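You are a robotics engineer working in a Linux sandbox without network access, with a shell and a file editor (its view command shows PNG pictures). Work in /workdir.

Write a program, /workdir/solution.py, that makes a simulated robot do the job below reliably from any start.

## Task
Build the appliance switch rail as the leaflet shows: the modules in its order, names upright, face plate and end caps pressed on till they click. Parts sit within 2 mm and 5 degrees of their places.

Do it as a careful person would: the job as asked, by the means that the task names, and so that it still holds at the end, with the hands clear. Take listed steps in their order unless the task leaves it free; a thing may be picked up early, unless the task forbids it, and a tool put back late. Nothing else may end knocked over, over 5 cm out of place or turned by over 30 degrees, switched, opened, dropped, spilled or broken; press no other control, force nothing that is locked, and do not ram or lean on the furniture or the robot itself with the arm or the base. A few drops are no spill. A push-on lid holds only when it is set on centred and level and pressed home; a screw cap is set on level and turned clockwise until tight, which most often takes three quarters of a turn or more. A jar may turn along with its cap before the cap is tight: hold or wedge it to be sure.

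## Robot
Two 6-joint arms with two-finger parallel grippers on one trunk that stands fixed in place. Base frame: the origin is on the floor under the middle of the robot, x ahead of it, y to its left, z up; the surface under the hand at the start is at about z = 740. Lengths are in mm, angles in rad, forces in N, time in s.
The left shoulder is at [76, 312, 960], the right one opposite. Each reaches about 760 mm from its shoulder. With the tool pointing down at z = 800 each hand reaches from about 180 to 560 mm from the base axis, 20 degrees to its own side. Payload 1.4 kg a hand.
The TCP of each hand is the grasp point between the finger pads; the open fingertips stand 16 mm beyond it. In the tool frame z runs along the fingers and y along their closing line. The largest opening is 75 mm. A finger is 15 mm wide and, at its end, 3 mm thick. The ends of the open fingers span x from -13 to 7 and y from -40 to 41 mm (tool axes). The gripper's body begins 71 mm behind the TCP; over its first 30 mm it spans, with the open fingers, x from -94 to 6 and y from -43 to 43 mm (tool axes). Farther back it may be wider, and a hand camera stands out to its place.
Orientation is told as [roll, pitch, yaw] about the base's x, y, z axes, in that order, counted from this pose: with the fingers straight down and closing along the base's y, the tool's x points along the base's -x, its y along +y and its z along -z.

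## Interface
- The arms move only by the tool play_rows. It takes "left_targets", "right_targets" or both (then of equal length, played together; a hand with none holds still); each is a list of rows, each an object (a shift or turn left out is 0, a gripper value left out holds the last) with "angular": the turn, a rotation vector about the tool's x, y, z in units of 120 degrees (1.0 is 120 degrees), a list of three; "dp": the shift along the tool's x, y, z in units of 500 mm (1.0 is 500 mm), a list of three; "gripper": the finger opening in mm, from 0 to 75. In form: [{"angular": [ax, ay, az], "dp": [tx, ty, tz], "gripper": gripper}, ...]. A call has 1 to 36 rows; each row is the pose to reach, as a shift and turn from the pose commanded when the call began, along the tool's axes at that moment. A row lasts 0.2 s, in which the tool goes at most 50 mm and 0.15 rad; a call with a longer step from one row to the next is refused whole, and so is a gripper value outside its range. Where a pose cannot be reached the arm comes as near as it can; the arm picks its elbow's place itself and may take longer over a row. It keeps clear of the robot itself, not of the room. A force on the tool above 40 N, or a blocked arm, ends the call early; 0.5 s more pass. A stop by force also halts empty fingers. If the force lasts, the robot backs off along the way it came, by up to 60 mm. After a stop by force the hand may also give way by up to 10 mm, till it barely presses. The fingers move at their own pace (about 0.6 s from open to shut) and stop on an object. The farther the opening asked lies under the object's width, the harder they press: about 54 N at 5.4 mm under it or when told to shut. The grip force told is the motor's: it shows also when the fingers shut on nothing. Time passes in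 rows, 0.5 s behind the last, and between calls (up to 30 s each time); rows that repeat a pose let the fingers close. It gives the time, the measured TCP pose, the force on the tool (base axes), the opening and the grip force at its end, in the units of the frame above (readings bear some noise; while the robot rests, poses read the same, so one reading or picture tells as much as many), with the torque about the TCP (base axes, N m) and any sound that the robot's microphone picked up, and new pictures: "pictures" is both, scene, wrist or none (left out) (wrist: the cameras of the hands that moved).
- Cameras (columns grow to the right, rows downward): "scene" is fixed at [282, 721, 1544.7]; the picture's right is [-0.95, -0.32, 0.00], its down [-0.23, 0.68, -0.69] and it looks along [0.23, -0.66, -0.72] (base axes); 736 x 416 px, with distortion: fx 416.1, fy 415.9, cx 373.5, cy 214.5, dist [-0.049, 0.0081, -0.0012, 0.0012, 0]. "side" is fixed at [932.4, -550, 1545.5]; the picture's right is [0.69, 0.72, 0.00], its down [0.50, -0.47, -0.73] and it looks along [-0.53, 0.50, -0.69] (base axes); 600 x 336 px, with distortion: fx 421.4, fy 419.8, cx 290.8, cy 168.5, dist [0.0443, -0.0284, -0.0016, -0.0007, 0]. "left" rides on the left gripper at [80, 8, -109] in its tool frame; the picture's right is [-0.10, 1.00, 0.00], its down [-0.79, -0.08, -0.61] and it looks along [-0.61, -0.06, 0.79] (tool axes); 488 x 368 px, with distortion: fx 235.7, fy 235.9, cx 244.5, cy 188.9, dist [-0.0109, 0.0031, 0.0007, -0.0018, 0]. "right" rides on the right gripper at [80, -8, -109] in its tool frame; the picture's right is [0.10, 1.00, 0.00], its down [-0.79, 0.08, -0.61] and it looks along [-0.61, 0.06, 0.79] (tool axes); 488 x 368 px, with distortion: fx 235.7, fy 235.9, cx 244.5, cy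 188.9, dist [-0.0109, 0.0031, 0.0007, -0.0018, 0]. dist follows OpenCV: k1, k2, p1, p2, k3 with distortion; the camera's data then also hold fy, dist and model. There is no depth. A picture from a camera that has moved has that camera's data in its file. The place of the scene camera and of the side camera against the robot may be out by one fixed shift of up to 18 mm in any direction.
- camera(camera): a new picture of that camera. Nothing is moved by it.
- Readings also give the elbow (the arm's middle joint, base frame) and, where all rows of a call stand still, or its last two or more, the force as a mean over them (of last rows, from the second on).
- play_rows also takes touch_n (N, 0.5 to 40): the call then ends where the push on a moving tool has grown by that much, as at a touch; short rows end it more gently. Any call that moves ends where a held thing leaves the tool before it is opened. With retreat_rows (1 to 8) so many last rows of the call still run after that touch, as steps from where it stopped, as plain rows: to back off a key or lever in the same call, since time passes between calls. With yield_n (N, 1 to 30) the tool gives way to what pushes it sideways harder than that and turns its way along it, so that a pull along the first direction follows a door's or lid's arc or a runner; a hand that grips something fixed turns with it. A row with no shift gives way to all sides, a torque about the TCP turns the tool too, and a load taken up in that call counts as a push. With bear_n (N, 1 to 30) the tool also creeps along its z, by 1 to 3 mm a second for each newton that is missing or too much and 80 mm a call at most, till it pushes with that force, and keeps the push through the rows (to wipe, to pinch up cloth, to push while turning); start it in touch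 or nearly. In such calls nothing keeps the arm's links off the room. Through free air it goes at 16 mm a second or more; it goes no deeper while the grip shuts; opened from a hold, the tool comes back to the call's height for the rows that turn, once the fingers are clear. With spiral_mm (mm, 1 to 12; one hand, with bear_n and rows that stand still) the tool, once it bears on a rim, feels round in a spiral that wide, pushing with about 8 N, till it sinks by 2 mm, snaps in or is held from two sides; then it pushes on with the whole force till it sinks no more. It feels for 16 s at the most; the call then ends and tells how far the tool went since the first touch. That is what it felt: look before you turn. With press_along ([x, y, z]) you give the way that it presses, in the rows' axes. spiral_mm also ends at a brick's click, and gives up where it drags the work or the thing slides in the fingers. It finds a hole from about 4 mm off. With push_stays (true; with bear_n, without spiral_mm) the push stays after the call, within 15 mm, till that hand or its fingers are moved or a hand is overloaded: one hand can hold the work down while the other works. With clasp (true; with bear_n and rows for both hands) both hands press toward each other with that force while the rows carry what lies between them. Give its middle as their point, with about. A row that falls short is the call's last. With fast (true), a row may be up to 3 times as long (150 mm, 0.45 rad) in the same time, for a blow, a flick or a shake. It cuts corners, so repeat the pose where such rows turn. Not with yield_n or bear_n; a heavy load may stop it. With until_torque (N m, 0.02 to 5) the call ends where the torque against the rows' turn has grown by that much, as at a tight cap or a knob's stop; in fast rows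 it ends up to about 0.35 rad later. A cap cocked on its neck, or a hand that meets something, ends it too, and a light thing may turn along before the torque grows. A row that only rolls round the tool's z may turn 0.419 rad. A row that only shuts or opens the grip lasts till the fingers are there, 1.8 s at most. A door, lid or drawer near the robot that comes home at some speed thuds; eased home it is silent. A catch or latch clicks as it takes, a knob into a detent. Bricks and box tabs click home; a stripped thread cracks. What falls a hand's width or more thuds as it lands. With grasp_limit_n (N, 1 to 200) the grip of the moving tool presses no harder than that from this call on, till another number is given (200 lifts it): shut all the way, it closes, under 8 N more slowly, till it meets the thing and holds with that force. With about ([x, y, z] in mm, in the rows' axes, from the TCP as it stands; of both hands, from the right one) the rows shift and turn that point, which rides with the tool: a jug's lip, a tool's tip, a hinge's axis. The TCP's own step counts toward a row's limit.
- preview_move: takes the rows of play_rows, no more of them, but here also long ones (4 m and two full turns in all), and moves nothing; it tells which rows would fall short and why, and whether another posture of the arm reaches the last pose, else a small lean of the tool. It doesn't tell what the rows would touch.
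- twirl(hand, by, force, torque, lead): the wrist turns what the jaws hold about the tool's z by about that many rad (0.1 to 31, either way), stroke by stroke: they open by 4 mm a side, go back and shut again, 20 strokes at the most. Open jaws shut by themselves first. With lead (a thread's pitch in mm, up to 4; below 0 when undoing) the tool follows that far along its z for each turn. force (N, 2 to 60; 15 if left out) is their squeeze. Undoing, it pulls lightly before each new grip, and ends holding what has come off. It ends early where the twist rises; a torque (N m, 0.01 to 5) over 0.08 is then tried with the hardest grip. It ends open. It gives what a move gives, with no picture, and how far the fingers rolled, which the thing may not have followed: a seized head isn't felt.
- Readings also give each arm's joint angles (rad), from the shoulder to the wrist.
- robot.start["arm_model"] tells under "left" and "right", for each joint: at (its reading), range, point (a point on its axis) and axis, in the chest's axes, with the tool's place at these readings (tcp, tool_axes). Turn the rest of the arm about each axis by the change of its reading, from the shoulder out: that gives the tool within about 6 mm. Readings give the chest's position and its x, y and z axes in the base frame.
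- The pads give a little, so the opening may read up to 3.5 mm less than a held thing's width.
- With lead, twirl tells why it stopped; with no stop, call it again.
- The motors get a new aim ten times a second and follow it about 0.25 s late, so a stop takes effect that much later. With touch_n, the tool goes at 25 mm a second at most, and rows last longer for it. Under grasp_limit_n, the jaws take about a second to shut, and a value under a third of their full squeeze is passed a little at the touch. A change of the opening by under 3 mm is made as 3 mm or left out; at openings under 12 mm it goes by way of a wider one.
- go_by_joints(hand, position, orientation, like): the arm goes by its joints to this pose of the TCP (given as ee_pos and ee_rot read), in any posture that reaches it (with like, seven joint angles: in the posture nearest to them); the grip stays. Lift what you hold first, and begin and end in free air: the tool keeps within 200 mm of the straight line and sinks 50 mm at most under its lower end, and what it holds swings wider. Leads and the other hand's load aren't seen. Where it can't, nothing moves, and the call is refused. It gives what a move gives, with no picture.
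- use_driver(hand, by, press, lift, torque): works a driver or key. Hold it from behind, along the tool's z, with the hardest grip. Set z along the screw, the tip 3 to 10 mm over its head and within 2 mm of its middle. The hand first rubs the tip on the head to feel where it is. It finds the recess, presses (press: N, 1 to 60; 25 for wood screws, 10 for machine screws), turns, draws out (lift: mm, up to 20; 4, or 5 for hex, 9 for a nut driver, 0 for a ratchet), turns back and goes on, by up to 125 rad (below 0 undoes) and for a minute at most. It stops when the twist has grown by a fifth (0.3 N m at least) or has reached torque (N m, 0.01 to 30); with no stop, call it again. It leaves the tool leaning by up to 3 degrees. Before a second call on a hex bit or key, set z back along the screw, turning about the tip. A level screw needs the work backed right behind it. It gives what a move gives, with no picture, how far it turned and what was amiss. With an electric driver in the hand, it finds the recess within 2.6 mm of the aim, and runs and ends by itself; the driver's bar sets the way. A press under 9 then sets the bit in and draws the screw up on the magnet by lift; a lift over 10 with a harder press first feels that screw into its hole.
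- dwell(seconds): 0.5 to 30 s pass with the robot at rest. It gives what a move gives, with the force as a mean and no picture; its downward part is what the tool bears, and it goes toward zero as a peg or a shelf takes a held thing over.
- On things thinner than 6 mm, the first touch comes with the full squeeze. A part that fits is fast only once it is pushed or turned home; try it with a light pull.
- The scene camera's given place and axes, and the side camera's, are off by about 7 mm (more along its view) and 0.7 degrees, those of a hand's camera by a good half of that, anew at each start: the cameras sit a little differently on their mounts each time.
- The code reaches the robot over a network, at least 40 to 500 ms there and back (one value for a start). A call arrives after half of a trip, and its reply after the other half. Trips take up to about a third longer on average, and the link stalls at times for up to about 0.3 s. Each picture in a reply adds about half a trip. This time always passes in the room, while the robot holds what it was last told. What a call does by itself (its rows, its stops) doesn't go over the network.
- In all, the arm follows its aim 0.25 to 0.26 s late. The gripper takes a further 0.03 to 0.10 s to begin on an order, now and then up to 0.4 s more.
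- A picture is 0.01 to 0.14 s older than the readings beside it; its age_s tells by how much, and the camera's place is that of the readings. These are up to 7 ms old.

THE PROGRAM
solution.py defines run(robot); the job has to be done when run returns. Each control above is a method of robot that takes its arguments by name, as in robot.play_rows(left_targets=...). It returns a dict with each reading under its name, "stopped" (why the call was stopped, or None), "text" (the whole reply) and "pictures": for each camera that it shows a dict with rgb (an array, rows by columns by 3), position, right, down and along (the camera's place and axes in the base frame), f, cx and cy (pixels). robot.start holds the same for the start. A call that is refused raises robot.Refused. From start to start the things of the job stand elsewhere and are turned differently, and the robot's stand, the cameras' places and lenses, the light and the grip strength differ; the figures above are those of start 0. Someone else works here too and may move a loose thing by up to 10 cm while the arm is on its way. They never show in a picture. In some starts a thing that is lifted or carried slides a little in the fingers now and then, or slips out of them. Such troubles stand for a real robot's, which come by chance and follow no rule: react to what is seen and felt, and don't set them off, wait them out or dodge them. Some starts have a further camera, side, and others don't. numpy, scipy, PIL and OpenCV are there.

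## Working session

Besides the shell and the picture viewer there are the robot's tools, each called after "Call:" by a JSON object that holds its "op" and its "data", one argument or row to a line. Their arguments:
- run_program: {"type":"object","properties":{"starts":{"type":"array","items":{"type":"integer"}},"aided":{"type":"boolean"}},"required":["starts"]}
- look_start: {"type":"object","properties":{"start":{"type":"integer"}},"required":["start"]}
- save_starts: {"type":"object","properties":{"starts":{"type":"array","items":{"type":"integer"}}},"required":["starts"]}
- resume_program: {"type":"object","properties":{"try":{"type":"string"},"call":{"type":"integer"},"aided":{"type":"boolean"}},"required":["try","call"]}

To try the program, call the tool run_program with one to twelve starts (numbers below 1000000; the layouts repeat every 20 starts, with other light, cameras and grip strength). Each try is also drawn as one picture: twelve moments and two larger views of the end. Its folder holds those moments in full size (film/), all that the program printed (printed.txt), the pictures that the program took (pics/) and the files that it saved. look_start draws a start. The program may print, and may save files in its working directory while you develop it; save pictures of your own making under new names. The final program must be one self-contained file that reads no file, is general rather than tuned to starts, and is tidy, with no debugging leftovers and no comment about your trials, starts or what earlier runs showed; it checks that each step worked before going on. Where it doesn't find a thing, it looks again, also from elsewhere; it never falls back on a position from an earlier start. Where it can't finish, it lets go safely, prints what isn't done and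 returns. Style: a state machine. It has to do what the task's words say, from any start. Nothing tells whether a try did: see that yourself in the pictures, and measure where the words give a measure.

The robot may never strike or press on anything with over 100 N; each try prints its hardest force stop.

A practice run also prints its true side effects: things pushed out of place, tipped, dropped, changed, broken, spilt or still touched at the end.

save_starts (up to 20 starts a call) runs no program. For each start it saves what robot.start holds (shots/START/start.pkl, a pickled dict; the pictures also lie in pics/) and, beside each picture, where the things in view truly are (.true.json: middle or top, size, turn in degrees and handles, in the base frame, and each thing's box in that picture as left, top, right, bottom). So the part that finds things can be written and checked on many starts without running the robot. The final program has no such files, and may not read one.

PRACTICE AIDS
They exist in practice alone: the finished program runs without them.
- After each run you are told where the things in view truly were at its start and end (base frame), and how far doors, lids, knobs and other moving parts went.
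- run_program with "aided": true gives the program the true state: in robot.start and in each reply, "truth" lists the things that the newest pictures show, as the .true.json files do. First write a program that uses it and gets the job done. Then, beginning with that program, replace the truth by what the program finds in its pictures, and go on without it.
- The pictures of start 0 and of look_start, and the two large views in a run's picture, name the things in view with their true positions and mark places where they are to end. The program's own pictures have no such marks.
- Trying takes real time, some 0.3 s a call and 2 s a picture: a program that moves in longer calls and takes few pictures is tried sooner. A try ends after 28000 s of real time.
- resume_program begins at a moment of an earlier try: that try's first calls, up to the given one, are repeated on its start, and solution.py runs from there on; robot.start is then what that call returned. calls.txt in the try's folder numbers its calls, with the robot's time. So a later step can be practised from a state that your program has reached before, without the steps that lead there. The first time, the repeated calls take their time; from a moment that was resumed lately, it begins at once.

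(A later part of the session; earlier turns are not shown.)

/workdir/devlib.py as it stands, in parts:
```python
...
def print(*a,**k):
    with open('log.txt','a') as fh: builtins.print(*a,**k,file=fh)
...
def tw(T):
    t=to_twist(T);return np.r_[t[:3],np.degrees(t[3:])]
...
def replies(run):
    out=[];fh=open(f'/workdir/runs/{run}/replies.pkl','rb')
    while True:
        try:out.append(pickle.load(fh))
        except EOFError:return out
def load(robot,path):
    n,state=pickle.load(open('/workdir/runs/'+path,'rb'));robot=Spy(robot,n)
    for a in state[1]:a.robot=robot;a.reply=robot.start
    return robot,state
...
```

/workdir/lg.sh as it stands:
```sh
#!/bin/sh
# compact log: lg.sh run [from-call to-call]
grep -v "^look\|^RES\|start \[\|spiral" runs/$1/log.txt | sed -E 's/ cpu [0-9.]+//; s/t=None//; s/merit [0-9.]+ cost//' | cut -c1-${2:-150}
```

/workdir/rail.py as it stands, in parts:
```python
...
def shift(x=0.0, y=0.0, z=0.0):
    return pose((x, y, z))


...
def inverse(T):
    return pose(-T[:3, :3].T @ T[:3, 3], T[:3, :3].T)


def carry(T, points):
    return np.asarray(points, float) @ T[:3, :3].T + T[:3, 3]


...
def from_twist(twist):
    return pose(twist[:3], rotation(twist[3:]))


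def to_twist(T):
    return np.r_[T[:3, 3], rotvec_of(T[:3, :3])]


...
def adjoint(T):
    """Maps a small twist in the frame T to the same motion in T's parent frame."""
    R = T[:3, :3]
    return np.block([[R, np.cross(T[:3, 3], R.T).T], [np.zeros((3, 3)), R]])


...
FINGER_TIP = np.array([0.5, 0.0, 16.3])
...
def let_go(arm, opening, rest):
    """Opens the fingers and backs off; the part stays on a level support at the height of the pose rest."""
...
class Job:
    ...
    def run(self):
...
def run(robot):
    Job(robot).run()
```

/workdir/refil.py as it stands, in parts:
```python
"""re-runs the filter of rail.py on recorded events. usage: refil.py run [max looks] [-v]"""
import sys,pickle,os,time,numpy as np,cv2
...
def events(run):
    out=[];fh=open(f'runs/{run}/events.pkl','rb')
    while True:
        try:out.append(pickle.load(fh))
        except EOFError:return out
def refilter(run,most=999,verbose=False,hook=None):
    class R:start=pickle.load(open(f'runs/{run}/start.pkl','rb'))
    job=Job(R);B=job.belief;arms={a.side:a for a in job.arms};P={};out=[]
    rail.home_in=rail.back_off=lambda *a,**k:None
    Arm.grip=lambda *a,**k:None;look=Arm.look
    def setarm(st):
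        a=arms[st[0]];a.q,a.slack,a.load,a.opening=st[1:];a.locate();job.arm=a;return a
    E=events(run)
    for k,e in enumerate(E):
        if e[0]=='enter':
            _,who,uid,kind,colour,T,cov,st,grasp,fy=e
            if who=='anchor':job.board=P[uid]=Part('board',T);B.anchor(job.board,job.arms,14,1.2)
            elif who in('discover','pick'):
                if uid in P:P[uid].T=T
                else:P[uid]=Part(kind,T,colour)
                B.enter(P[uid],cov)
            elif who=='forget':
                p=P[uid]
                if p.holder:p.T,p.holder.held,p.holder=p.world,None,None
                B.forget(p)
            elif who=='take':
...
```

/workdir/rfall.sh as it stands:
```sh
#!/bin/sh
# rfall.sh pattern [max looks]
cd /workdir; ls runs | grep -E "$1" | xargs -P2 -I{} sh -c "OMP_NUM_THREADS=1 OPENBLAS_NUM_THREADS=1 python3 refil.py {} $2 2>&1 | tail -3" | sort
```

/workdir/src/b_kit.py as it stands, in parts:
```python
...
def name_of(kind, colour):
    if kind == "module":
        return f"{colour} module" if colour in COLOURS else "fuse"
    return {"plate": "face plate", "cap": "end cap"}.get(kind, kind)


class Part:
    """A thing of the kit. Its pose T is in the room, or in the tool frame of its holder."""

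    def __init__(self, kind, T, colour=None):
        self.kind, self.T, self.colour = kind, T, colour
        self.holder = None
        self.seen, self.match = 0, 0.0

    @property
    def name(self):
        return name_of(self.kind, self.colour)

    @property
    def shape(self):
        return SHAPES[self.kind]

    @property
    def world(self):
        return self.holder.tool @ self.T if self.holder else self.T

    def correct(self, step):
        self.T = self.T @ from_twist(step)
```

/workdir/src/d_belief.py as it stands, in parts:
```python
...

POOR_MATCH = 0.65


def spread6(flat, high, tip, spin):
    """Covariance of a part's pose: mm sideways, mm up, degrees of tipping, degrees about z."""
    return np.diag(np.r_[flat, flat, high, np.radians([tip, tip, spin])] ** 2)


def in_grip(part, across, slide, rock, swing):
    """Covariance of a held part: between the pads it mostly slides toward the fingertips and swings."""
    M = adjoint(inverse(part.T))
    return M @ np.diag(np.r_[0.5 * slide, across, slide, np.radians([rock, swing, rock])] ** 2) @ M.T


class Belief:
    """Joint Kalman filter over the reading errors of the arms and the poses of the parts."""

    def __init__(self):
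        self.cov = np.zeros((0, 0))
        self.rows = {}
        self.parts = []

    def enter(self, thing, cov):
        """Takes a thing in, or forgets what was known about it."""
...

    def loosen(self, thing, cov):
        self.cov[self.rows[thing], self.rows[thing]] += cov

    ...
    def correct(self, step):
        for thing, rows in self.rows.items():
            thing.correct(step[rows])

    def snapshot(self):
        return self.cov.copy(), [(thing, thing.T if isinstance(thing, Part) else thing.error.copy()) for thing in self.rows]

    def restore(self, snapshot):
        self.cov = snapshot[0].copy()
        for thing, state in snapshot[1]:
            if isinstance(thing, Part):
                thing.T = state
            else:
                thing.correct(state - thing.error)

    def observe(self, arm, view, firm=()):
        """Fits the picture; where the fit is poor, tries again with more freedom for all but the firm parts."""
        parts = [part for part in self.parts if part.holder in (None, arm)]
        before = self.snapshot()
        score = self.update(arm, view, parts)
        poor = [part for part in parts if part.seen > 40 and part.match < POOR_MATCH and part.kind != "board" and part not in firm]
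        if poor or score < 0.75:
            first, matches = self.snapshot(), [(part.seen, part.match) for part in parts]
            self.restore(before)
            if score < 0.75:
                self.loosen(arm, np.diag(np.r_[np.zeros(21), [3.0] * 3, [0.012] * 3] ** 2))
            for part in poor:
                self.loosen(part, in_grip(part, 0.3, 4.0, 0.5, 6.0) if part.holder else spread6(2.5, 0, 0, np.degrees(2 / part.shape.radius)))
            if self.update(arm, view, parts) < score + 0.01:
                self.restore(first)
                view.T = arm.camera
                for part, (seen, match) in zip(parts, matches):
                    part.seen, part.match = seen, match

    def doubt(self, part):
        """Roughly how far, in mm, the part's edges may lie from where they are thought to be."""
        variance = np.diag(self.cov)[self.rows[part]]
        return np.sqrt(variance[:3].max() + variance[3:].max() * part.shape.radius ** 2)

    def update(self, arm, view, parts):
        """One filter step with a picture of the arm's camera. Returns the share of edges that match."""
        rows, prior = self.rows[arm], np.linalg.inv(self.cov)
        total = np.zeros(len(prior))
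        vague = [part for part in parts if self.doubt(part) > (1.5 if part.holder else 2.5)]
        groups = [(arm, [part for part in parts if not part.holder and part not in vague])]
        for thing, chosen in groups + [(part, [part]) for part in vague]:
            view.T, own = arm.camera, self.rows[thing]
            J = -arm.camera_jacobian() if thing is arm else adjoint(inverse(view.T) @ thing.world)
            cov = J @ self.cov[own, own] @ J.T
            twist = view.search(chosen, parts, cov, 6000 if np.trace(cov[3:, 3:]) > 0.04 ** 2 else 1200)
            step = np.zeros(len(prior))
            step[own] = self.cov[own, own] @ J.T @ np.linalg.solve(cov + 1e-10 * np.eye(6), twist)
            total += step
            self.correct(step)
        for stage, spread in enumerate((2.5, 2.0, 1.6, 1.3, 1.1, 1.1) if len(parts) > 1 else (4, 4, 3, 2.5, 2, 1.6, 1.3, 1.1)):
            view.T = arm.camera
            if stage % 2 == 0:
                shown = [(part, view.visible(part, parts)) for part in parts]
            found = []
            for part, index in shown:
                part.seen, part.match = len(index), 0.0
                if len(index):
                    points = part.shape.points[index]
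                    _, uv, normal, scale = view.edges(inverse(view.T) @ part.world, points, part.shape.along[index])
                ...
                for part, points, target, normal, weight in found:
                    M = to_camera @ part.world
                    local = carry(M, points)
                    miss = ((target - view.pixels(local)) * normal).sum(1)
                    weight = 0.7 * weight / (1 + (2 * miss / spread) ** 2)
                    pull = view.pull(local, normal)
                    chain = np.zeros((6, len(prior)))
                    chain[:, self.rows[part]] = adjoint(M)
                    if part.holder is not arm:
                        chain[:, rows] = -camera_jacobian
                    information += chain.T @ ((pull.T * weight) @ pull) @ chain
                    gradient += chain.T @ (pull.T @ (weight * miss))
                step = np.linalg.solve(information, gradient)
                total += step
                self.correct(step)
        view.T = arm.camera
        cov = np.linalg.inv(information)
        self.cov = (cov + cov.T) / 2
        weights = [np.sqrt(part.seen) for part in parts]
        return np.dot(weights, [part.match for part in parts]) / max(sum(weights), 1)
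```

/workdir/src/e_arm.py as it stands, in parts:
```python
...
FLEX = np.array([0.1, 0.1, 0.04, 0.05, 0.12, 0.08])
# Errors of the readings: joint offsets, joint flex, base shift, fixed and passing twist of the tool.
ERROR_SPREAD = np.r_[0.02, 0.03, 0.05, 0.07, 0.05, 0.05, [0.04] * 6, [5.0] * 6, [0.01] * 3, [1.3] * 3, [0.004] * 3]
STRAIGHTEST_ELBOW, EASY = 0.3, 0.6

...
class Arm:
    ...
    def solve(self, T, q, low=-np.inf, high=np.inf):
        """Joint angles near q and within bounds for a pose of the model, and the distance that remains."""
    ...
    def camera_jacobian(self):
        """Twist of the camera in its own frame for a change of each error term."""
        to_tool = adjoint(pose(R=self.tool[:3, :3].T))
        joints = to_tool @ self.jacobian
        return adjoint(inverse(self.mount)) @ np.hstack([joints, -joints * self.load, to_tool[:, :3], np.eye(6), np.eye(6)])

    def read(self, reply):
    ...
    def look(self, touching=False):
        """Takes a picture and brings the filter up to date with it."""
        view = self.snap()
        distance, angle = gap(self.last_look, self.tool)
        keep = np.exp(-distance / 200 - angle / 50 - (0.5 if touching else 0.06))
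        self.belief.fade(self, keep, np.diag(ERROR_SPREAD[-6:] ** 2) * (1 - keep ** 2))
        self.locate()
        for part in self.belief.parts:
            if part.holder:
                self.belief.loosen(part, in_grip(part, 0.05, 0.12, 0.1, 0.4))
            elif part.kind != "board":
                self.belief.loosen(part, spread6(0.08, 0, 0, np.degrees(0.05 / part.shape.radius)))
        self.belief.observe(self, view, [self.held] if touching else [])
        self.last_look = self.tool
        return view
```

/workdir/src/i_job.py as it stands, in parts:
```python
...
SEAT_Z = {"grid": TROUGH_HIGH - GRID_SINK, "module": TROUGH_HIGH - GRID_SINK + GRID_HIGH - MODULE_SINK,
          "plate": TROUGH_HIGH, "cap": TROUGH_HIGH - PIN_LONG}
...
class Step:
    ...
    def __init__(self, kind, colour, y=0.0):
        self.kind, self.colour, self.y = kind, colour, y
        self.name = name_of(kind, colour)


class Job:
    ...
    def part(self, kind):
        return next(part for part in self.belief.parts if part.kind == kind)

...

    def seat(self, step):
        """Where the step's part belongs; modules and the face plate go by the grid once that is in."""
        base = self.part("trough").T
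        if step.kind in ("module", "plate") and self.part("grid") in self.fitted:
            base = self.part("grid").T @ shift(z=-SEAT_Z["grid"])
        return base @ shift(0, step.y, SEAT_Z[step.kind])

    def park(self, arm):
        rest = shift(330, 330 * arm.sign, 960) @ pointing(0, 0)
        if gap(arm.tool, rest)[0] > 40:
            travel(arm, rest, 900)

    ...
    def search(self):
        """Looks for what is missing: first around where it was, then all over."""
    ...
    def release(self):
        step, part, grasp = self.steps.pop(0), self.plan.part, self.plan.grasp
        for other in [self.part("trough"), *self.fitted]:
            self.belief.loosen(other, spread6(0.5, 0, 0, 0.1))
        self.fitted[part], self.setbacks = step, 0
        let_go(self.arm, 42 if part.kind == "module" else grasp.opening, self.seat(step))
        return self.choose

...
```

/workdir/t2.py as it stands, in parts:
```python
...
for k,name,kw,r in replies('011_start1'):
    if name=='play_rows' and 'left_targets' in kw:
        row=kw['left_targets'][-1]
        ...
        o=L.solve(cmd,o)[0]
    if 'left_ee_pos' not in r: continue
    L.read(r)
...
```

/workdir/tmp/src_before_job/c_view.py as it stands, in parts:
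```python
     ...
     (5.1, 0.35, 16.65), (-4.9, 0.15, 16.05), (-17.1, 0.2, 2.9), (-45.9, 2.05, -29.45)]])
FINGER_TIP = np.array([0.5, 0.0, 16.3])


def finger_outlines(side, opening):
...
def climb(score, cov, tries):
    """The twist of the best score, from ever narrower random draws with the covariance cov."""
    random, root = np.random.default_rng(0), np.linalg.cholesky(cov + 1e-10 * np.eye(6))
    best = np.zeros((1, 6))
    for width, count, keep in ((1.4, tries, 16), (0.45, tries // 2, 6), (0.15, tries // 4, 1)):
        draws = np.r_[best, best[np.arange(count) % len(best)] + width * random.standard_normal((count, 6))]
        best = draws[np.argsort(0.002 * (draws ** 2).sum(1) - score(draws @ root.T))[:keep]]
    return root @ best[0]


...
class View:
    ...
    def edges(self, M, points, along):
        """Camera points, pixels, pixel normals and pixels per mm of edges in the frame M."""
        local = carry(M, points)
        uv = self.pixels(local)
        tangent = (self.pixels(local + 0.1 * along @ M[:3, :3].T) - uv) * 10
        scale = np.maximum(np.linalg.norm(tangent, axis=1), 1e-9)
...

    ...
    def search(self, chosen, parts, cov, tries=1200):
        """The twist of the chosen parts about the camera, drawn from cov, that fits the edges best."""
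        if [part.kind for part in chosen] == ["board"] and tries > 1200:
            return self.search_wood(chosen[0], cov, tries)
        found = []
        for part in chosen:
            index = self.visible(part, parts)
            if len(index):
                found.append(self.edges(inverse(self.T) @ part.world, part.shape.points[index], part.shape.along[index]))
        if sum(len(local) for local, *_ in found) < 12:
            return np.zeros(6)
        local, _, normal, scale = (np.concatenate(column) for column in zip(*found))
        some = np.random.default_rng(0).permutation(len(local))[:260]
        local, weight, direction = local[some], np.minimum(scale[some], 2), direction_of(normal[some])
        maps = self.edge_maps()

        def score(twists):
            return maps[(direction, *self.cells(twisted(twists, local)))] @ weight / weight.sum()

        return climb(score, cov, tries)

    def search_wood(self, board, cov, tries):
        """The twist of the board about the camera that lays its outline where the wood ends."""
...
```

View /workdir/v/a.jpg

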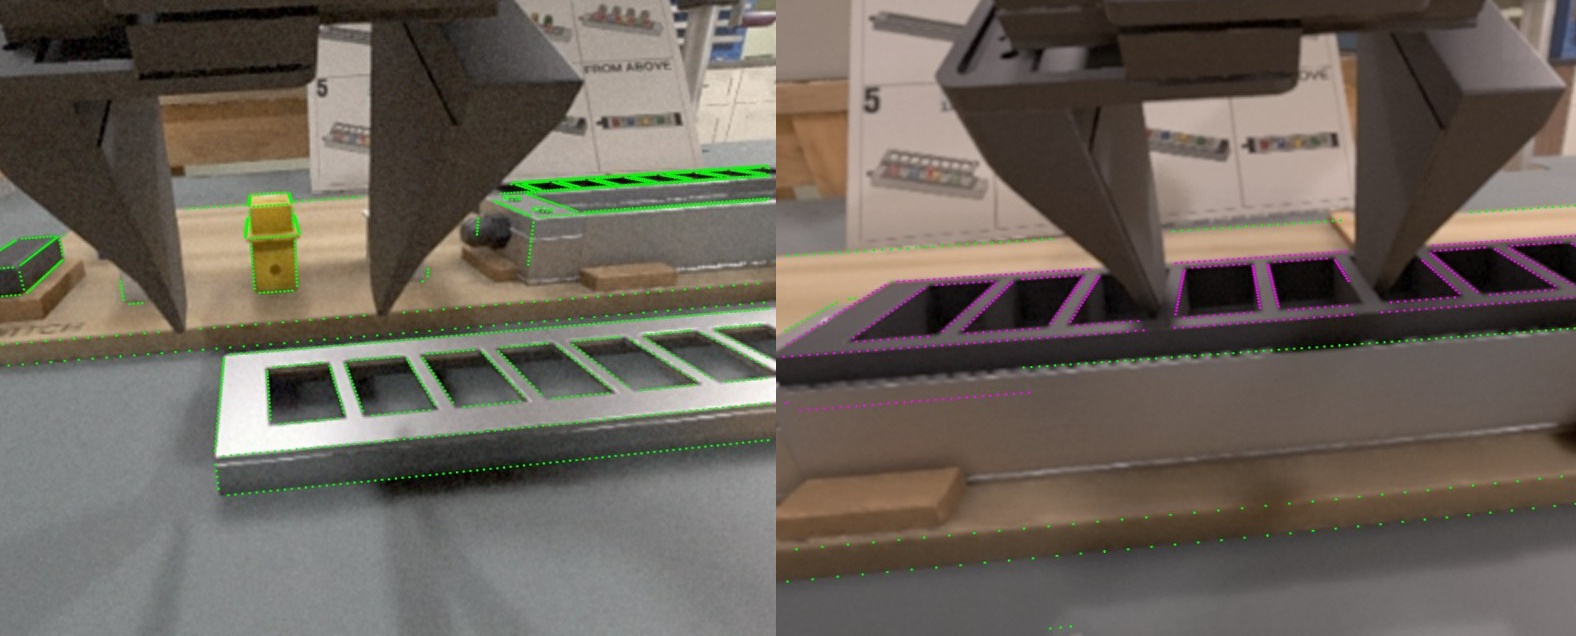

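```bash
cd /workdir && python3 - <<'E'
def sub(p,a,b):
    s=open(p).read();assert s.count(a)==1,(p,a,s.count(a));open(p,'w').write(s.replace(a,b))
sub('src/b_kit.py','''"""A thing of the kit. Its pose T is in the room, or in the tool frame of its holder."""''','''"""A thing of the kit. Its pose T is in the room, in the tool frame of its holder, or on its base."""''')
sub('src/b_kit.py','        self.holder = None\n','        self.holder = self.base = None\n')
sub('src/b_kit.py','''        return self.holder.tool @ self.T if self.holder else self.T
''','''        if self.holder:
            return self.holder.tool @ self.T
        return self.base.T @ self.T if self.base else self.T
''')
s=open('src/d_belief.py').read()
a=s.index('    def snapshot(self):');b=s.index('    def doubt(self')
s=s[:a]+'''    def snapshot(self):
        states = [(thing.T, thing.seen, thing.match) if isinstance(thing, Part) else thing.error.copy() for thing in self.rows]
        return self.cov.copy(), states

    def restore(self, snapshot):
        self.cov = snapshot[0].copy()
        for thing, state in zip(self.rows, snapshot[1]):
            if isinstance(thing, Part):
                thing.T, thing.seen, thing.match = state
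            else:
                thing.correct(state - thing.error)

    def observe(self, arm, view, firm=()):
        """Fits the picture. Where the fit is poor, it tries again with more freedom and keeps the best."""
        parts = [part for part in self.parts if part.holder in (None, arm)]
        scene = [part for part in parts if not part.holder]
        before = self.snapshot()
        self.update(arm, view, parts)
        best, kept = mean_match(parts), self.snapshot()
        poor = [part for part in parts if part.seen > 40 and part.match < POOR_MATCH and part not in firm
                and part.kind not in ("board", "trough") and not part.base]
        retries = [(0.01, {part: nudged(part) for part in poor})] if poor else []
        if mean_match(scene) < (0.88 if len(scene) == 1 else 0.78):
            retries += [(0.02, {arm: np.diag(JOLT_SPREAD ** 2)}), (0.04, {arm: np.diag((0.25 * ERROR_SPREAD) ** 2)})]
        for margin, freedom in retries:
            self.restore(before)
            for thing, cov in freedom.items():
                self.loosen(thing, cov)
            self.update(arm, view, parts)
            if mean_match(parts) > best + margin:
                best, kept = mean_match(parts), self.snapshot()
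        self.restore(kept)
        view.T = arm.camera

'''+s[b:]
a=s.index('    def update(self, arm');b=s.index('        for stage, spread in')
s=s[:a]+'''    def update(self, arm, view, parts):
        """One filter step with a picture of the arm's camera: a coarse search, then a fit to the edges."""
        rows, prior = self.rows[arm], np.linalg.inv(self.cov)
        total = np.zeros(len(prior))
        vague = [part for part in parts if self.doubt(part) > (1.5 if part.holder else 2.5) and not part.base]
        groups = [(arm, [part for part in parts if not part.holder and (part.base or part) not in vague])]
        groups += [(thing, [part for part in parts if (part.base or part) is thing]) for thing in vague]
        for thing, chosen in groups:
            view.T, own = arm.camera, self.rows[thing]
            J = -arm.camera_jacobian() if thing is arm else adjoint(inverse(view.T) @ thing.world)
            cov = J @ self.cov[own, own] @ J.T
            twist = view.search(chosen, parts, cov, 6000 if np.trace(cov[3:, 3:]) > 0.025 ** 2 else 1200)
            step = np.zeros(len(prior))
            step[own] = self.cov[own, own] @ J.T @ np.linalg.solve(cov + 1e-10 * np.eye(6), twist)
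            total += step
            self.correct(step)
'''+s[b:]
s=s.replace('''                    if part.holder is not arm:
                        chain[:, rows] = -camera_jacobian
''','''                    if part.base:
                        chain[:, self.rows[part.base]] = adjoint(to_camera @ part.base.T)
                    if part.holder is not arm:
                        chain[:, rows] = -camera_jacobian
''')
s=s.replace('''        view.T = arm.camera
        cov = np.linalg.inv(information)
        self.cov = (cov + cov.T) / 2
        weights = [np.sqrt(part.seen) for part in parts]
        return np.dot(weights, [part.match for part in parts]) / max(sum(weights), 1)
''','''        cov = np.linalg.inv(information)
        self.cov = (cov + cov.T) / 2
''')
s=s.replace('''POOR_MATCH = 0.65
''','''POOR_MATCH = 0.65
# Errors of an arm's readings: joint offsets, joint flex, base shift, fixed and passing twist of the tool.
ERROR_SPREAD = np.r_[0.02, 0.03, 0.05, 0.07, 0.05, 0.05, [0.04] * 6, [5.0] * 6, [0.01] * 3, [1.3] * 3, [0.004] * 3]
JOLT_SPREAD = np.r_[np.zeros(21), [3.0] * 3, [0.012] * 3]
''')
s=s.replace('''class Belief:''','''def nudged(part):
    """Covariance of a part that has slid in the fingers or been pushed a little."""
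    return in_grip(part, 0.3, 4.0, 0.5, 6.0) if part.holder else spread6(2.5, 0, 0, np.degrees(2 / part.shape.radius))


def mean_match(parts):
    weights = np.sqrt([part.seen for part in parts])
    return weights @ [part.match for part in parts] / weights.sum() if weights.any() else 1.0


class Belief:''')
s=s.replace('''    def loosen(self, thing, cov):''','''    def attach(self, part, base, T):
        """From now on the part rides on its base, near the pose T there."""
        part.base, part.T = base, T
        self.enter(part, spread6(0.3, 0.2, 0.05, np.degrees(0.3 / part.shape.radius)))

    def loosen(self, thing, cov):''')
open('src/d_belief.py','w').write(s)
s=open('src/e_arm.py').read()
a=s.index('# Errors of the readings');b=s.index('STRAIGHTEST_ELBOW, EASY')
s=s[:a]+s[b:]
s=s.replace('elif part.kind != "board":\n                self.belief.loosen','elif part.kind != "board" and not part.base:\n                self.belief.loosen')
open('src/e_arm.py','w').write(s)
sub('src/c_view.py','''    random, root = np.random.default_rng(0), np.linalg.cholesky(cov + 1e-10 * np.eye(6))
''','''    root = np.linalg.cholesky(cov + 1e-10 * np.eye(6))
''')
sub('src/c_view.py','width * random.standard_normal','width * RANDOM.standard_normal')
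sub('src/c_view.py','FINGER_TIP = np.array([0.5, 0.0, 16.3])\n','FINGER_TIP = np.array([0.5, 0.0, 16.3])\nRANDOM = np.random.default_rng(0)\n')
sub('src/c_view.py','''        if [part.kind for part in chosen] == ["board"] and tries > 1200:
            return self.search_wood(chosen[0], cov, tries)
        found = []
''','''        if [part.kind for part in chosen] == ["board"] and tries > 1200:
            coarse, actual = self.search_wood(chosen[0], cov, tries), self.T
            self.T = actual @ inverse(from_twist(coarse))
            fine = self.search_edges(chosen, parts, cov * 0.2 ** 2, tries)
            self.T = actual
            return to_twist(from_twist(fine) @ from_twist(coarse))
        return self.search_edges(chosen, parts, cov, tries)

    def search_edges(self, chosen, parts, cov, tries):
        found = []
''')
s=open('src/i_job.py').read()
a=s.index('    def seat(self, step):');b=s.index('    def park(')
s=s[:a]+'''    def seat(self, step):
        return self.part("trough").T @ step.place

'''+s[b:]
s=s.replace('''        self.name = name_of(kind, colour)
''','''        self.name, self.place = name_of(kind, colour), shift(0, y, SEAT_Z[kind])
''')
s=s.replace('''        for other in [self.part("trough"), *self.fitted]:
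            self.belief.loosen(other, spread6(0.5, 0, 0, 0.1))
        self.fitted[part], self.setbacks = step, 0
        let_go(self.arm, 42 if part.kind == "module" else grasp.opening, self.seat(step))
''','''        self.belief.loosen(self.part("trough"), spread6(0.5, 0, 0, 0.1))
        self.fitted[part], self.setbacks = step, 0
        let_go(self.arm, 42 if part.kind == "module" else grasp.opening, self.seat(step))
        self.belief.attach(part, self.part("trough"), step.place)
''')
open('src/i_job.py','w').write(s)
E
./build.sh; time ./rfall.sh "^023|^019" 6
```

```text
019_start100 0.95 0.97 0.90 0.93 0.92 0.94 2s
019_start101 0.98 0.98 0.95 0.96 0.99 0.96 1s
019_start102 0.95 0.99 0.97 0.94 0.98 0.96 1s
019_start103 0.95 0.97 0.95 0.96 0.98 0.94 1s
019_start104 0.97 0.99 0.96 0.96 0.98 0.94 2s
019_start113 0.96 0.95 0.92 0.94 0.95 0.94 1s
023_start307 0.98 0.99 0.95 0.97 0.97 0.92 1s
023_start308 0.98 0.99 0.94 0.94 0.97 0.94 1s
023_start309 0.91 0.95 0.95 0.93 0.93 0.93 1s
023_start310 0.97 0.98 0.95 0.97 0.96 0.96 1s
023_start311 0.99 0.99 0.97 0.97 0.97 0.95 1s
023_start312 0.94 0.99 0.96 0.94 0.99 0.94 1s
023_start314 0.96 0.98 0.95 0.97 1.00 0.97 2s
023_start315 0.98 0.99 0.96 0.96 0.99 0.96 2s
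023_start316 0.97 0.99 0.94 0.96 0.98 0.94 1s
023_start317 0.94 0.98 0.96 0.96 0.98 0.94 2s
023_start318 0.95 0.97 0.94 0.94 0.98 0.95 1s
023_start319 0.98 0.99 0.95 0.97 0.98 0.95 1s
real	0m17.495s
user	0m30.483s
sys	0m3.052s
```

```bash
cd /workdir && grep -h "   after" runs/023*/log.txt | awk '{print $NF, $(NF-1)}' | sort -n | head -8 | paste -sd'|'; time ./rfall.sh "^023|^019"
```

```text
0.69 118|0.71 113|0.73 118|0.77 102|0.78 102|0.78 102|0.78 102|0.78 105
019 100 score mean 0.857 p5 0.75 min 0.68 trough max [4.9 1.9 1.4] off rms [0.6 1.6 1.3] max [0.9 5.2 3. ] cpu 43
019 101 score mean 0.910 p5 0.83 min 0.74 trough max [5.3 2.2 1. ] off rms [0.6 1.1 1.4] max [0.8 2.7 3.7] cpu 24
019 102 score mean 0.912 p5 0.85 min 0.73 trough max [2.7 1.5 0.6] off rms [0.5 1.  1. ] max [1.2 2.6 1.5] cpu 21
019 103 score mean 0.931 p5 0.87 min 0.81 trough max [2.1 1.4 0.8] off rms [0.5 0.9 1.3] max [0.9 2.6 3.5] cpu 22
019 104 score mean 0.922 p5 0.84 min 0.79 trough max [4.1 1.8 0.9] off rms [0.5 0.9 1.3] max [0.9 2.6 3.8] cpu 23
019 113 score mean 0.867 p5 0.76 min 0.69 trough max [3.8 1.7 0.6] off rms [1.5 1.8 1.4] max [5.1 4.6 3.3] cpu 29
023 307 score mean 0.907 p5 0.82 min 0.78 trough max [6.  1.7 0.9] off rms [1.8 2.4 1.4] max [5.5 7.3 3.7] cpu 19
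023 308 score mean 0.892 p5 0.82 min 0.74 trough max [4.  2.2 0.7] off rms [0.5 0.5 0.7] max [0.8 0.8 1.1] cpu 28
023 309 score mean 0.848 p5 0.73 min 0.67 trough max [4.5 2.  0.5] off rms [1.9 1.1 1.1] max [5.7 3.1 2.4] cpu 37
023 310 score mean 0.911 p5 0.84 min 0.81 trough max [1.6 1.9 0.4] off rms [0.7 0.8 0.8] max [1.7 1.2 1.4] cpu 19
023 311 score mean 0.932 p5 0.87 min 0.80 trough max [2.1 1.3 1. ] off rms [0.6 0.7 0.8] max [0.9 1.2 1.2] cpu 22
023 312 score mean 0.888 p5 0.81 min 0.71 trough max [4.2 7.6 0.8] off rms [2.6 2.9 1.8] max [5.2 6.2 3.4] cpu 31
023 314 score mean 0.889 p5 0.79 min 0.65 trough max [4.3 1.6 1. ] off rms [0.4 0.6 0.8] max [0.6 1.4 1.7] cpu 27
023 315 score mean 0.923 p5 0.84 min 0.79 trough max [4.6 1.7 0.6] off rms [0.4 0.7 0.9] max [0.7 1.  1.1] cpu 23
023 316 score mean 0.904 p5 0.82 min 0.71 trough max [3.4 1.2 1.3] off rms [0.4 0.7 0.9] max [0.7 1.5 1.7] cpu 24
023 317 score mean 0.899 p5 0.82 min 0.70 trough max [5.9 1.8 1.4] off rms [0.4 0.4 0.6] max [0.7 0.8 0.8] cpu 25
023 318 score mean 0.895 p5 0.80 min 0.77 trough max [3.2 1.7 0.7] off rms [1.  0.8 0.7] max [2.7 1.9 1.1] cpu 25
023 319 score mean 0.909 p5 0.84 min 0.79 trough max [3.6 1.4 0.8] off rms [0.6 0.8 0.7] max [0.9 2.1 1.1] cpu 20
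real	3m59.244s
user	7m35.794s
sys	0m12.931s
```

```bash
cd /workdir && python3 - <<'E'
import pickle,numpy as np
np.set_printoptions(precision=1,suppress=True,linewidth=200)
for r in('023_start307','023_start309','023_start312','019_start113'):
    o=pickle.load(open(f'tmp/rf_{r}.pkl','rb'));last=np.zeros(3);s=[]
    for x in o[6:]:
        if np.abs(x['trough'][:3]-last).max()>.9 or x['off'] is not None and np.abs(x['off'][:2]).max()>2:
            last=x['trough'][:3];s.append(f"{x['n']}{x['side'][0]}{(x['kind'] or '-')[0]}:{last[0]:.1f},{last[1]:.1f}"+('' if x['off'] is None else f" off{x['off'][:3]}"))
    print(r,' | '.join(s))
E
```

```text
023_start307 31lp:3.5,-1.7 | 36l-:6.0,-1.3 | 38l-:3.9,-0.7 | 55lg:3.2,-0.5 off[-5.5  7.3  3.7] | 58l-:2.4,0.8 | 78l-:1.4,0.8 | 90l-:0.2,0.9 | 174l-:-0.7,0.8
023_start309 20l-:0.9,0.1 | 27lp:-0.5,-0.7 | 32l-:-4.5,1.6 | 34l-:-2.8,1.1 | 36l-:-3.9,2.0 | 39lg:-2.3,0.8 | 47lg:-1.8,1.0 off[ 5.7 -3.1 -2.4] | 50l-:0.7,0.0 | 63r-:1.0,1.1 | 114l-:0.0,1.0 | 240r-:-0.7,2.0 | 263l-:-0.3,1.0
023_start312 37lp:3.6,5.1 | 42l-:4.2,6.7 | 46l-:3.3,7.6 | 61lg:3.1,7.3 off[11.8  6.7 12.3] | 71lg:3.1,7.1 off[13.9  5.3 11.7] | 81lg:3.0,6.9 off[-5.2 -6.2  3.4] | 95lg:2.8,6.6 off[-4.9 -5.8  3.3] | 105lg:2.8,6.5 off[-4.9 -5.3  3.2] | 108l-:0.9,6.3 | 115r-:0.9,5.3 | 142l-:0.2,4.4 | 144l-:0.2,3.5 | 153lm:0.0,1.6 | 198l-:-0.3,0.4
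019_start113 33lp:-1.0,-1.0 | 38l-:-3.8,0.9 | 47lg:-2.0,0.6 | 53lg:-1.4,0.4 off[ 5.1 -4.6 -2. ] | 56l-:0.8,-0.6 | 68rm:0.9,0.7 | 76l-:0.9,1.6 | 100l-:0.2,0.6 | 175lm:-0.7,0.7 | 210rm:-0.7,1.7 off[-0.4 -1.3  1.5] | 234l-:-0.5,0.6 | 249lc:-0.4,0.4 off[-2.9  1.5  8.6] | 280rc:-0.2,0.4 off[-7.9 -4.2  9.1] | 290rc:-0.2,0.6 off[-0.5 -2.8  3.3]
```

```bash
cd /workdir && python3 - <<'E'
s=open('refil.py').read()
s=s.replace("    E=events(run)\n","""    E=events(run)
    if int(run[:3])<=23:
        L=[k for k,e in enumerate(E) if e[0]=='look'];k=L[5]+1
        while E[k][0]=='enter' and E[k][1]=='discover':k+=1
        E.insert(k,E[L[4]])
""")
open('refil.py','w').write(s)
E
time ./rfall.sh "^023|^019"
```

```text
019 100 score mean 0.860 p5 0.74 min 0.67 trough max [1.  2.  0.9] off rms [0.5 1.  1.3] max [0.9 2.1 3.2] cpu 44
019 101 score mean 0.912 p5 0.83 min 0.74 trough max [1.  1.3 0.8] off rms [0.6 1.1 1.4] max [0.8 2.8 3.7] cpu 26
019 102 score mean 0.919 p5 0.86 min 0.82 trough max [1.  1.3 0.7] off rms [0.5 1.  0.9] max [0.8 2.6 1.5] cpu 22
019 103 score mean 0.932 p5 0.88 min 0.81 trough max [0.9 1.1 0.8] off rms [0.5 0.7 0.9] max [0.8 1.9 2. ] cpu 22
019 104 score mean 0.920 p5 0.84 min 0.79 trough max [0.9 1.  0.8] off rms [0.6 0.9 1.3] max [0.9 2.7 3.8] cpu 23
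019 113 score mean 0.874 p5 0.79 min 0.70 trough max [1.2 1.4 0.6] off rms [0.5 1.2 1.3] max [0.8 3.1 3.5] cpu 27
023 307 score mean 0.917 p5 0.84 min 0.82 trough max [0.9 1.4 0.5] off rms [0.5 0.7 0.9] max [0.7 1.3 1.5] cpu 18
023 308 score mean 0.894 p5 0.82 min 0.73 trough max [1.1 2.2 0.6] off rms [0.6 0.5 0.7] max [0.8 0.7 1.1] cpu 28
023 309 score mean 0.855 p5 0.74 min 0.69 trough max [1.  1.8 1.1] off rms [0.6 0.8 0.7] max [0.9 1.5 1. ] cpu 35
023 310 score mean 0.915 p5 0.84 min 0.82 trough max [1.  1.6 0.5] off rms [0.4 0.6 0.8] max [0.6 1.  1.4] cpu 19
023 311 score mean 0.935 p5 0.87 min 0.80 trough max [1.1 1.3 0.8] off rms [0.6 0.7 0.8] max [1.  1.2 1.3] cpu 22
023 312 score mean 0.912 p5 0.80 min 0.74 trough max [1.2 1.8 1.1] off rms [0.6 0.4 0.7] max [0.7 0.7 1. ] cpu 27
023 314 score mean 0.891 p5 0.78 min 0.68 trough max [0.9 1.5 0.8] off rms [0.4 0.7 0.9] max [0.6 1.5 1.8] cpu 27
023 315 score mean 0.925 p5 0.85 min 0.83 trough max [1.2 1.3 0.8] off rms [0.5 0.6 0.8] max [0.7 1.  1. ] cpu 23
023 316 score mean 0.905 p5 0.82 min 0.71 trough max [1.  1.3 1. ] off rms [0.4 0.7 0.9] max [0.7 1.5 1.7] cpu 23
023 317 score mean 0.898 p5 0.83 min 0.70 trough max [1.1 1.8 0.9] off rms [0.4 0.5 0.6] max [0.7 0.8 0.9] cpu 23
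023 318 score mean 0.891 p5 0.80 min 0.77 trough max [1.  1.7 0.8] off rms [0.4 0.6 0.6] max [0.8 1.2 1.1] cpu 25
023 319 score mean 0.912 p5 0.83 min 0.80 trough max [1.  1.4 0.9] off rms [0.6 0.4 0.7] max [0.8 0.8 1. ] cpu 19
real	3m52.175s
user	7m23.987s
sys	0m12.221s
```

```bash
cd /workdir && python3 - <<'E'
from devlib import *
import glob
for r in('023_start308','023_start312','023_start315'):
    R=replies(r)
    for k,(n,name,kw,rep) in enumerate(R):
        if rep['stopped']:
            print(r,n,'from',R[k-1][3]['left_ee_pos'],'to',rep['left_ee_pos'],'rows',len(kw['left_targets']),'t',R[k-1][3]['time_s'],rep['time_s'],[l for l in rep['text'].split('\n') if 'heard' in l])
    L=open(f'runs/{r}/log.txt').read().split('\n');i=[k for k,l in enumerate(L) if 'STOPPED' in l][0]
    print(L[i-1][:60],'|',[l[:140] for l in L[i:i+12] if 'plan' in l])
for f in sorted(glob.glob('tmp/rf_0*.pkl')):
    o=pickle.load(open(f,'rb'));s=[]
    for a,b in zip(o,o[1:]):
        if a['kind'] and b['kind']:
            d=tw(b['grip']@inverse(a['grip']));c=carry(b['grip']@inverse(a['grip']),FINGER_TIP)-FINGER_TIP
            if np.linalg.norm(c)>1.8 or abs(d[4])>2:s.append(f"{b['n']}{b['kind'][0]}({c[0]:.1f},{c[2]:.1f},{d[4]:.0f})")
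        if b['kind'] and b['hm']<.7:s.append(f"{b['n']}{b['kind'][0]} match {b['hm']:.2f}")
    print(f[7:10],f[-7:-4],' '.join(s))
E
for r in 308 309 314 316; do grep -A8 "TROUBLE.*where it was" runs/023_start$r/log.txt | grep "plan" | head -1| cut -c1-110; done
```

```text
023_start308 280 from [388.0, 217.4, 756.8] to [403.7, 184.1, 839.8] rows 12 t 492.1 493.7 []
023_start308 343 from [482.8, 181.6, 812.4] to [482.9, 182.8, 805.2] rows 3 t 618.4 622.3 ['heard: snap']
## fit call 279 t=492.1 face plate | ['   plan face plate left merit 0.85 cost 0.000 at [391.3 218.5 739.9   0.   -0.1   0.2]  cpu 0.0']
023_start312 274 from [387.9, 207.9, 766.6] to [401.5, 181.5, 850.2] rows 12 t 440.0 441.4 []
023_start312 341 from [483.7, 179.9, 823.4] to [483.1, 177.5, 817.4] rows 3 t 559.0 566.0 []
   plan red module right merit 1.65 cost 0.000 at [ 553.2 -265.2  752.5    0.1   -0.     2. ] [390. -75. 740. 
   plan fuse left merit 0.85 cost 0.000 at [541.9 223.1 751.9  -0.1   0.   -2.7]  cpu 0.1
   plan green module right merit 0.82 cost 0.000 at [ 547.8 -134.5  752.1    0.1   -0.     3.7]  cpu 0.0
   plan blue module left merit 0.51 cost 0.000 at [579.5 360.1 752.2  -0.   -0.1  10.8]  cpu 0.1Traceback (most recent call last):
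  File "<stdin>", line 7, in <module>
KeyError: 'left_targets'
```

```bash
cd /workdir && ./lg.sh 023_start315 130 | grep -B3 -A10 -m1 STOPPED | grep -v missing; ./lg.sh 023_start312 130 | grep -A8 "call 274 \]" | grep plan; python3 - <<'E'
from devlib import *
import glob
for f in sorted(glob.glob('tmp/rf_0*.pkl')):
    o=pickle.load(open(f,'rb'));s=[]
    for a,b in zip(o,o[1:]):
        if a['kind'] and b['kind']:
            d=tw(b['grip']@inverse(a['grip']));c=carry(b['grip']@inverse(a['grip']),FINGER_TIP)-FINGER_TIP
            if np.linalg.norm(c)>1.8 or abs(d[4])>2:s.append(f"{b['n']}{b['kind'][0]}({c[0]:.1f},{c[2]:.1f},{d[4]:.0f})")
        if b['kind'] and b['hm']<.7:s.append(f"{b['n']}{b['kind'][0]} match {b['hm']:.2f}")
    if s:print(f[7:10],f[-7:-4],' '.join(s))
R=replies('023_start315')
for k,(n,name,kw,rep) in enumerate(R):
    if rep['stopped'] and 'left the' in rep['stopped']:print(n,R[k-1][3]['left_ee_pos'],rep['left_ee_pos'],R[k-1][3]['time_s'],rep['time_s'],R[k-1][3]['left_gripper_force'])
E
```

```text
   plan grid left  0.000 at [570.2  45.1 761.1  -0.1  -0.   -0.2] 
## pick call 38  grid
## fit call 43 t=67.6 grid
   [call 44 ] STOPPED stopped in row 5 (left hand): the held thing left the tool; the commanded pose is now the measured one
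## recover call 44 t=69.2 grid
   TROUBLE the left arm was stopped: stopped in row 5 (left hand): the held thing left the tool; the commanded pose is now the mea
   off [38.6 -3.9 35.1  0.1 -0.1  0.4] clicked False open 0.0
## choose call 47 t=73.4 grid
## search call 47 t=73.4 grid
## choose call 49  grid
   plan grid left  0.000 at [565.4  50.9 759.7  -0.   -0.1  -0.7] 
## pick call 49  grid
## fit call 54 t=82.5 grid
   plan face plate left  0.000 at [383.  216.1 740.4   0.1  -0.1   1.7] 
019 100 142m match 0.68 222m match 0.61 230m match 0.66 240m match 0.68 252m match 0.68 324c(0.6,-1.9,6) 332c match 0.69
019 101 290c(1.3,-2.4,5)
019 103 210m match 0.69
019 104 273c(1.4,-2.2,5)
019 113 282c(1.0,-2.0,6) 290c match 0.65
023 309 131m match 0.66
023 314 177m match 0.65
023 316 232m match 0.69
023 318 166m match 0.64 238m match 0.68
44 [565.0, 37.3, 788.7] [516.8, 34.5, 840.6] 67.6 69.2 57.9
```

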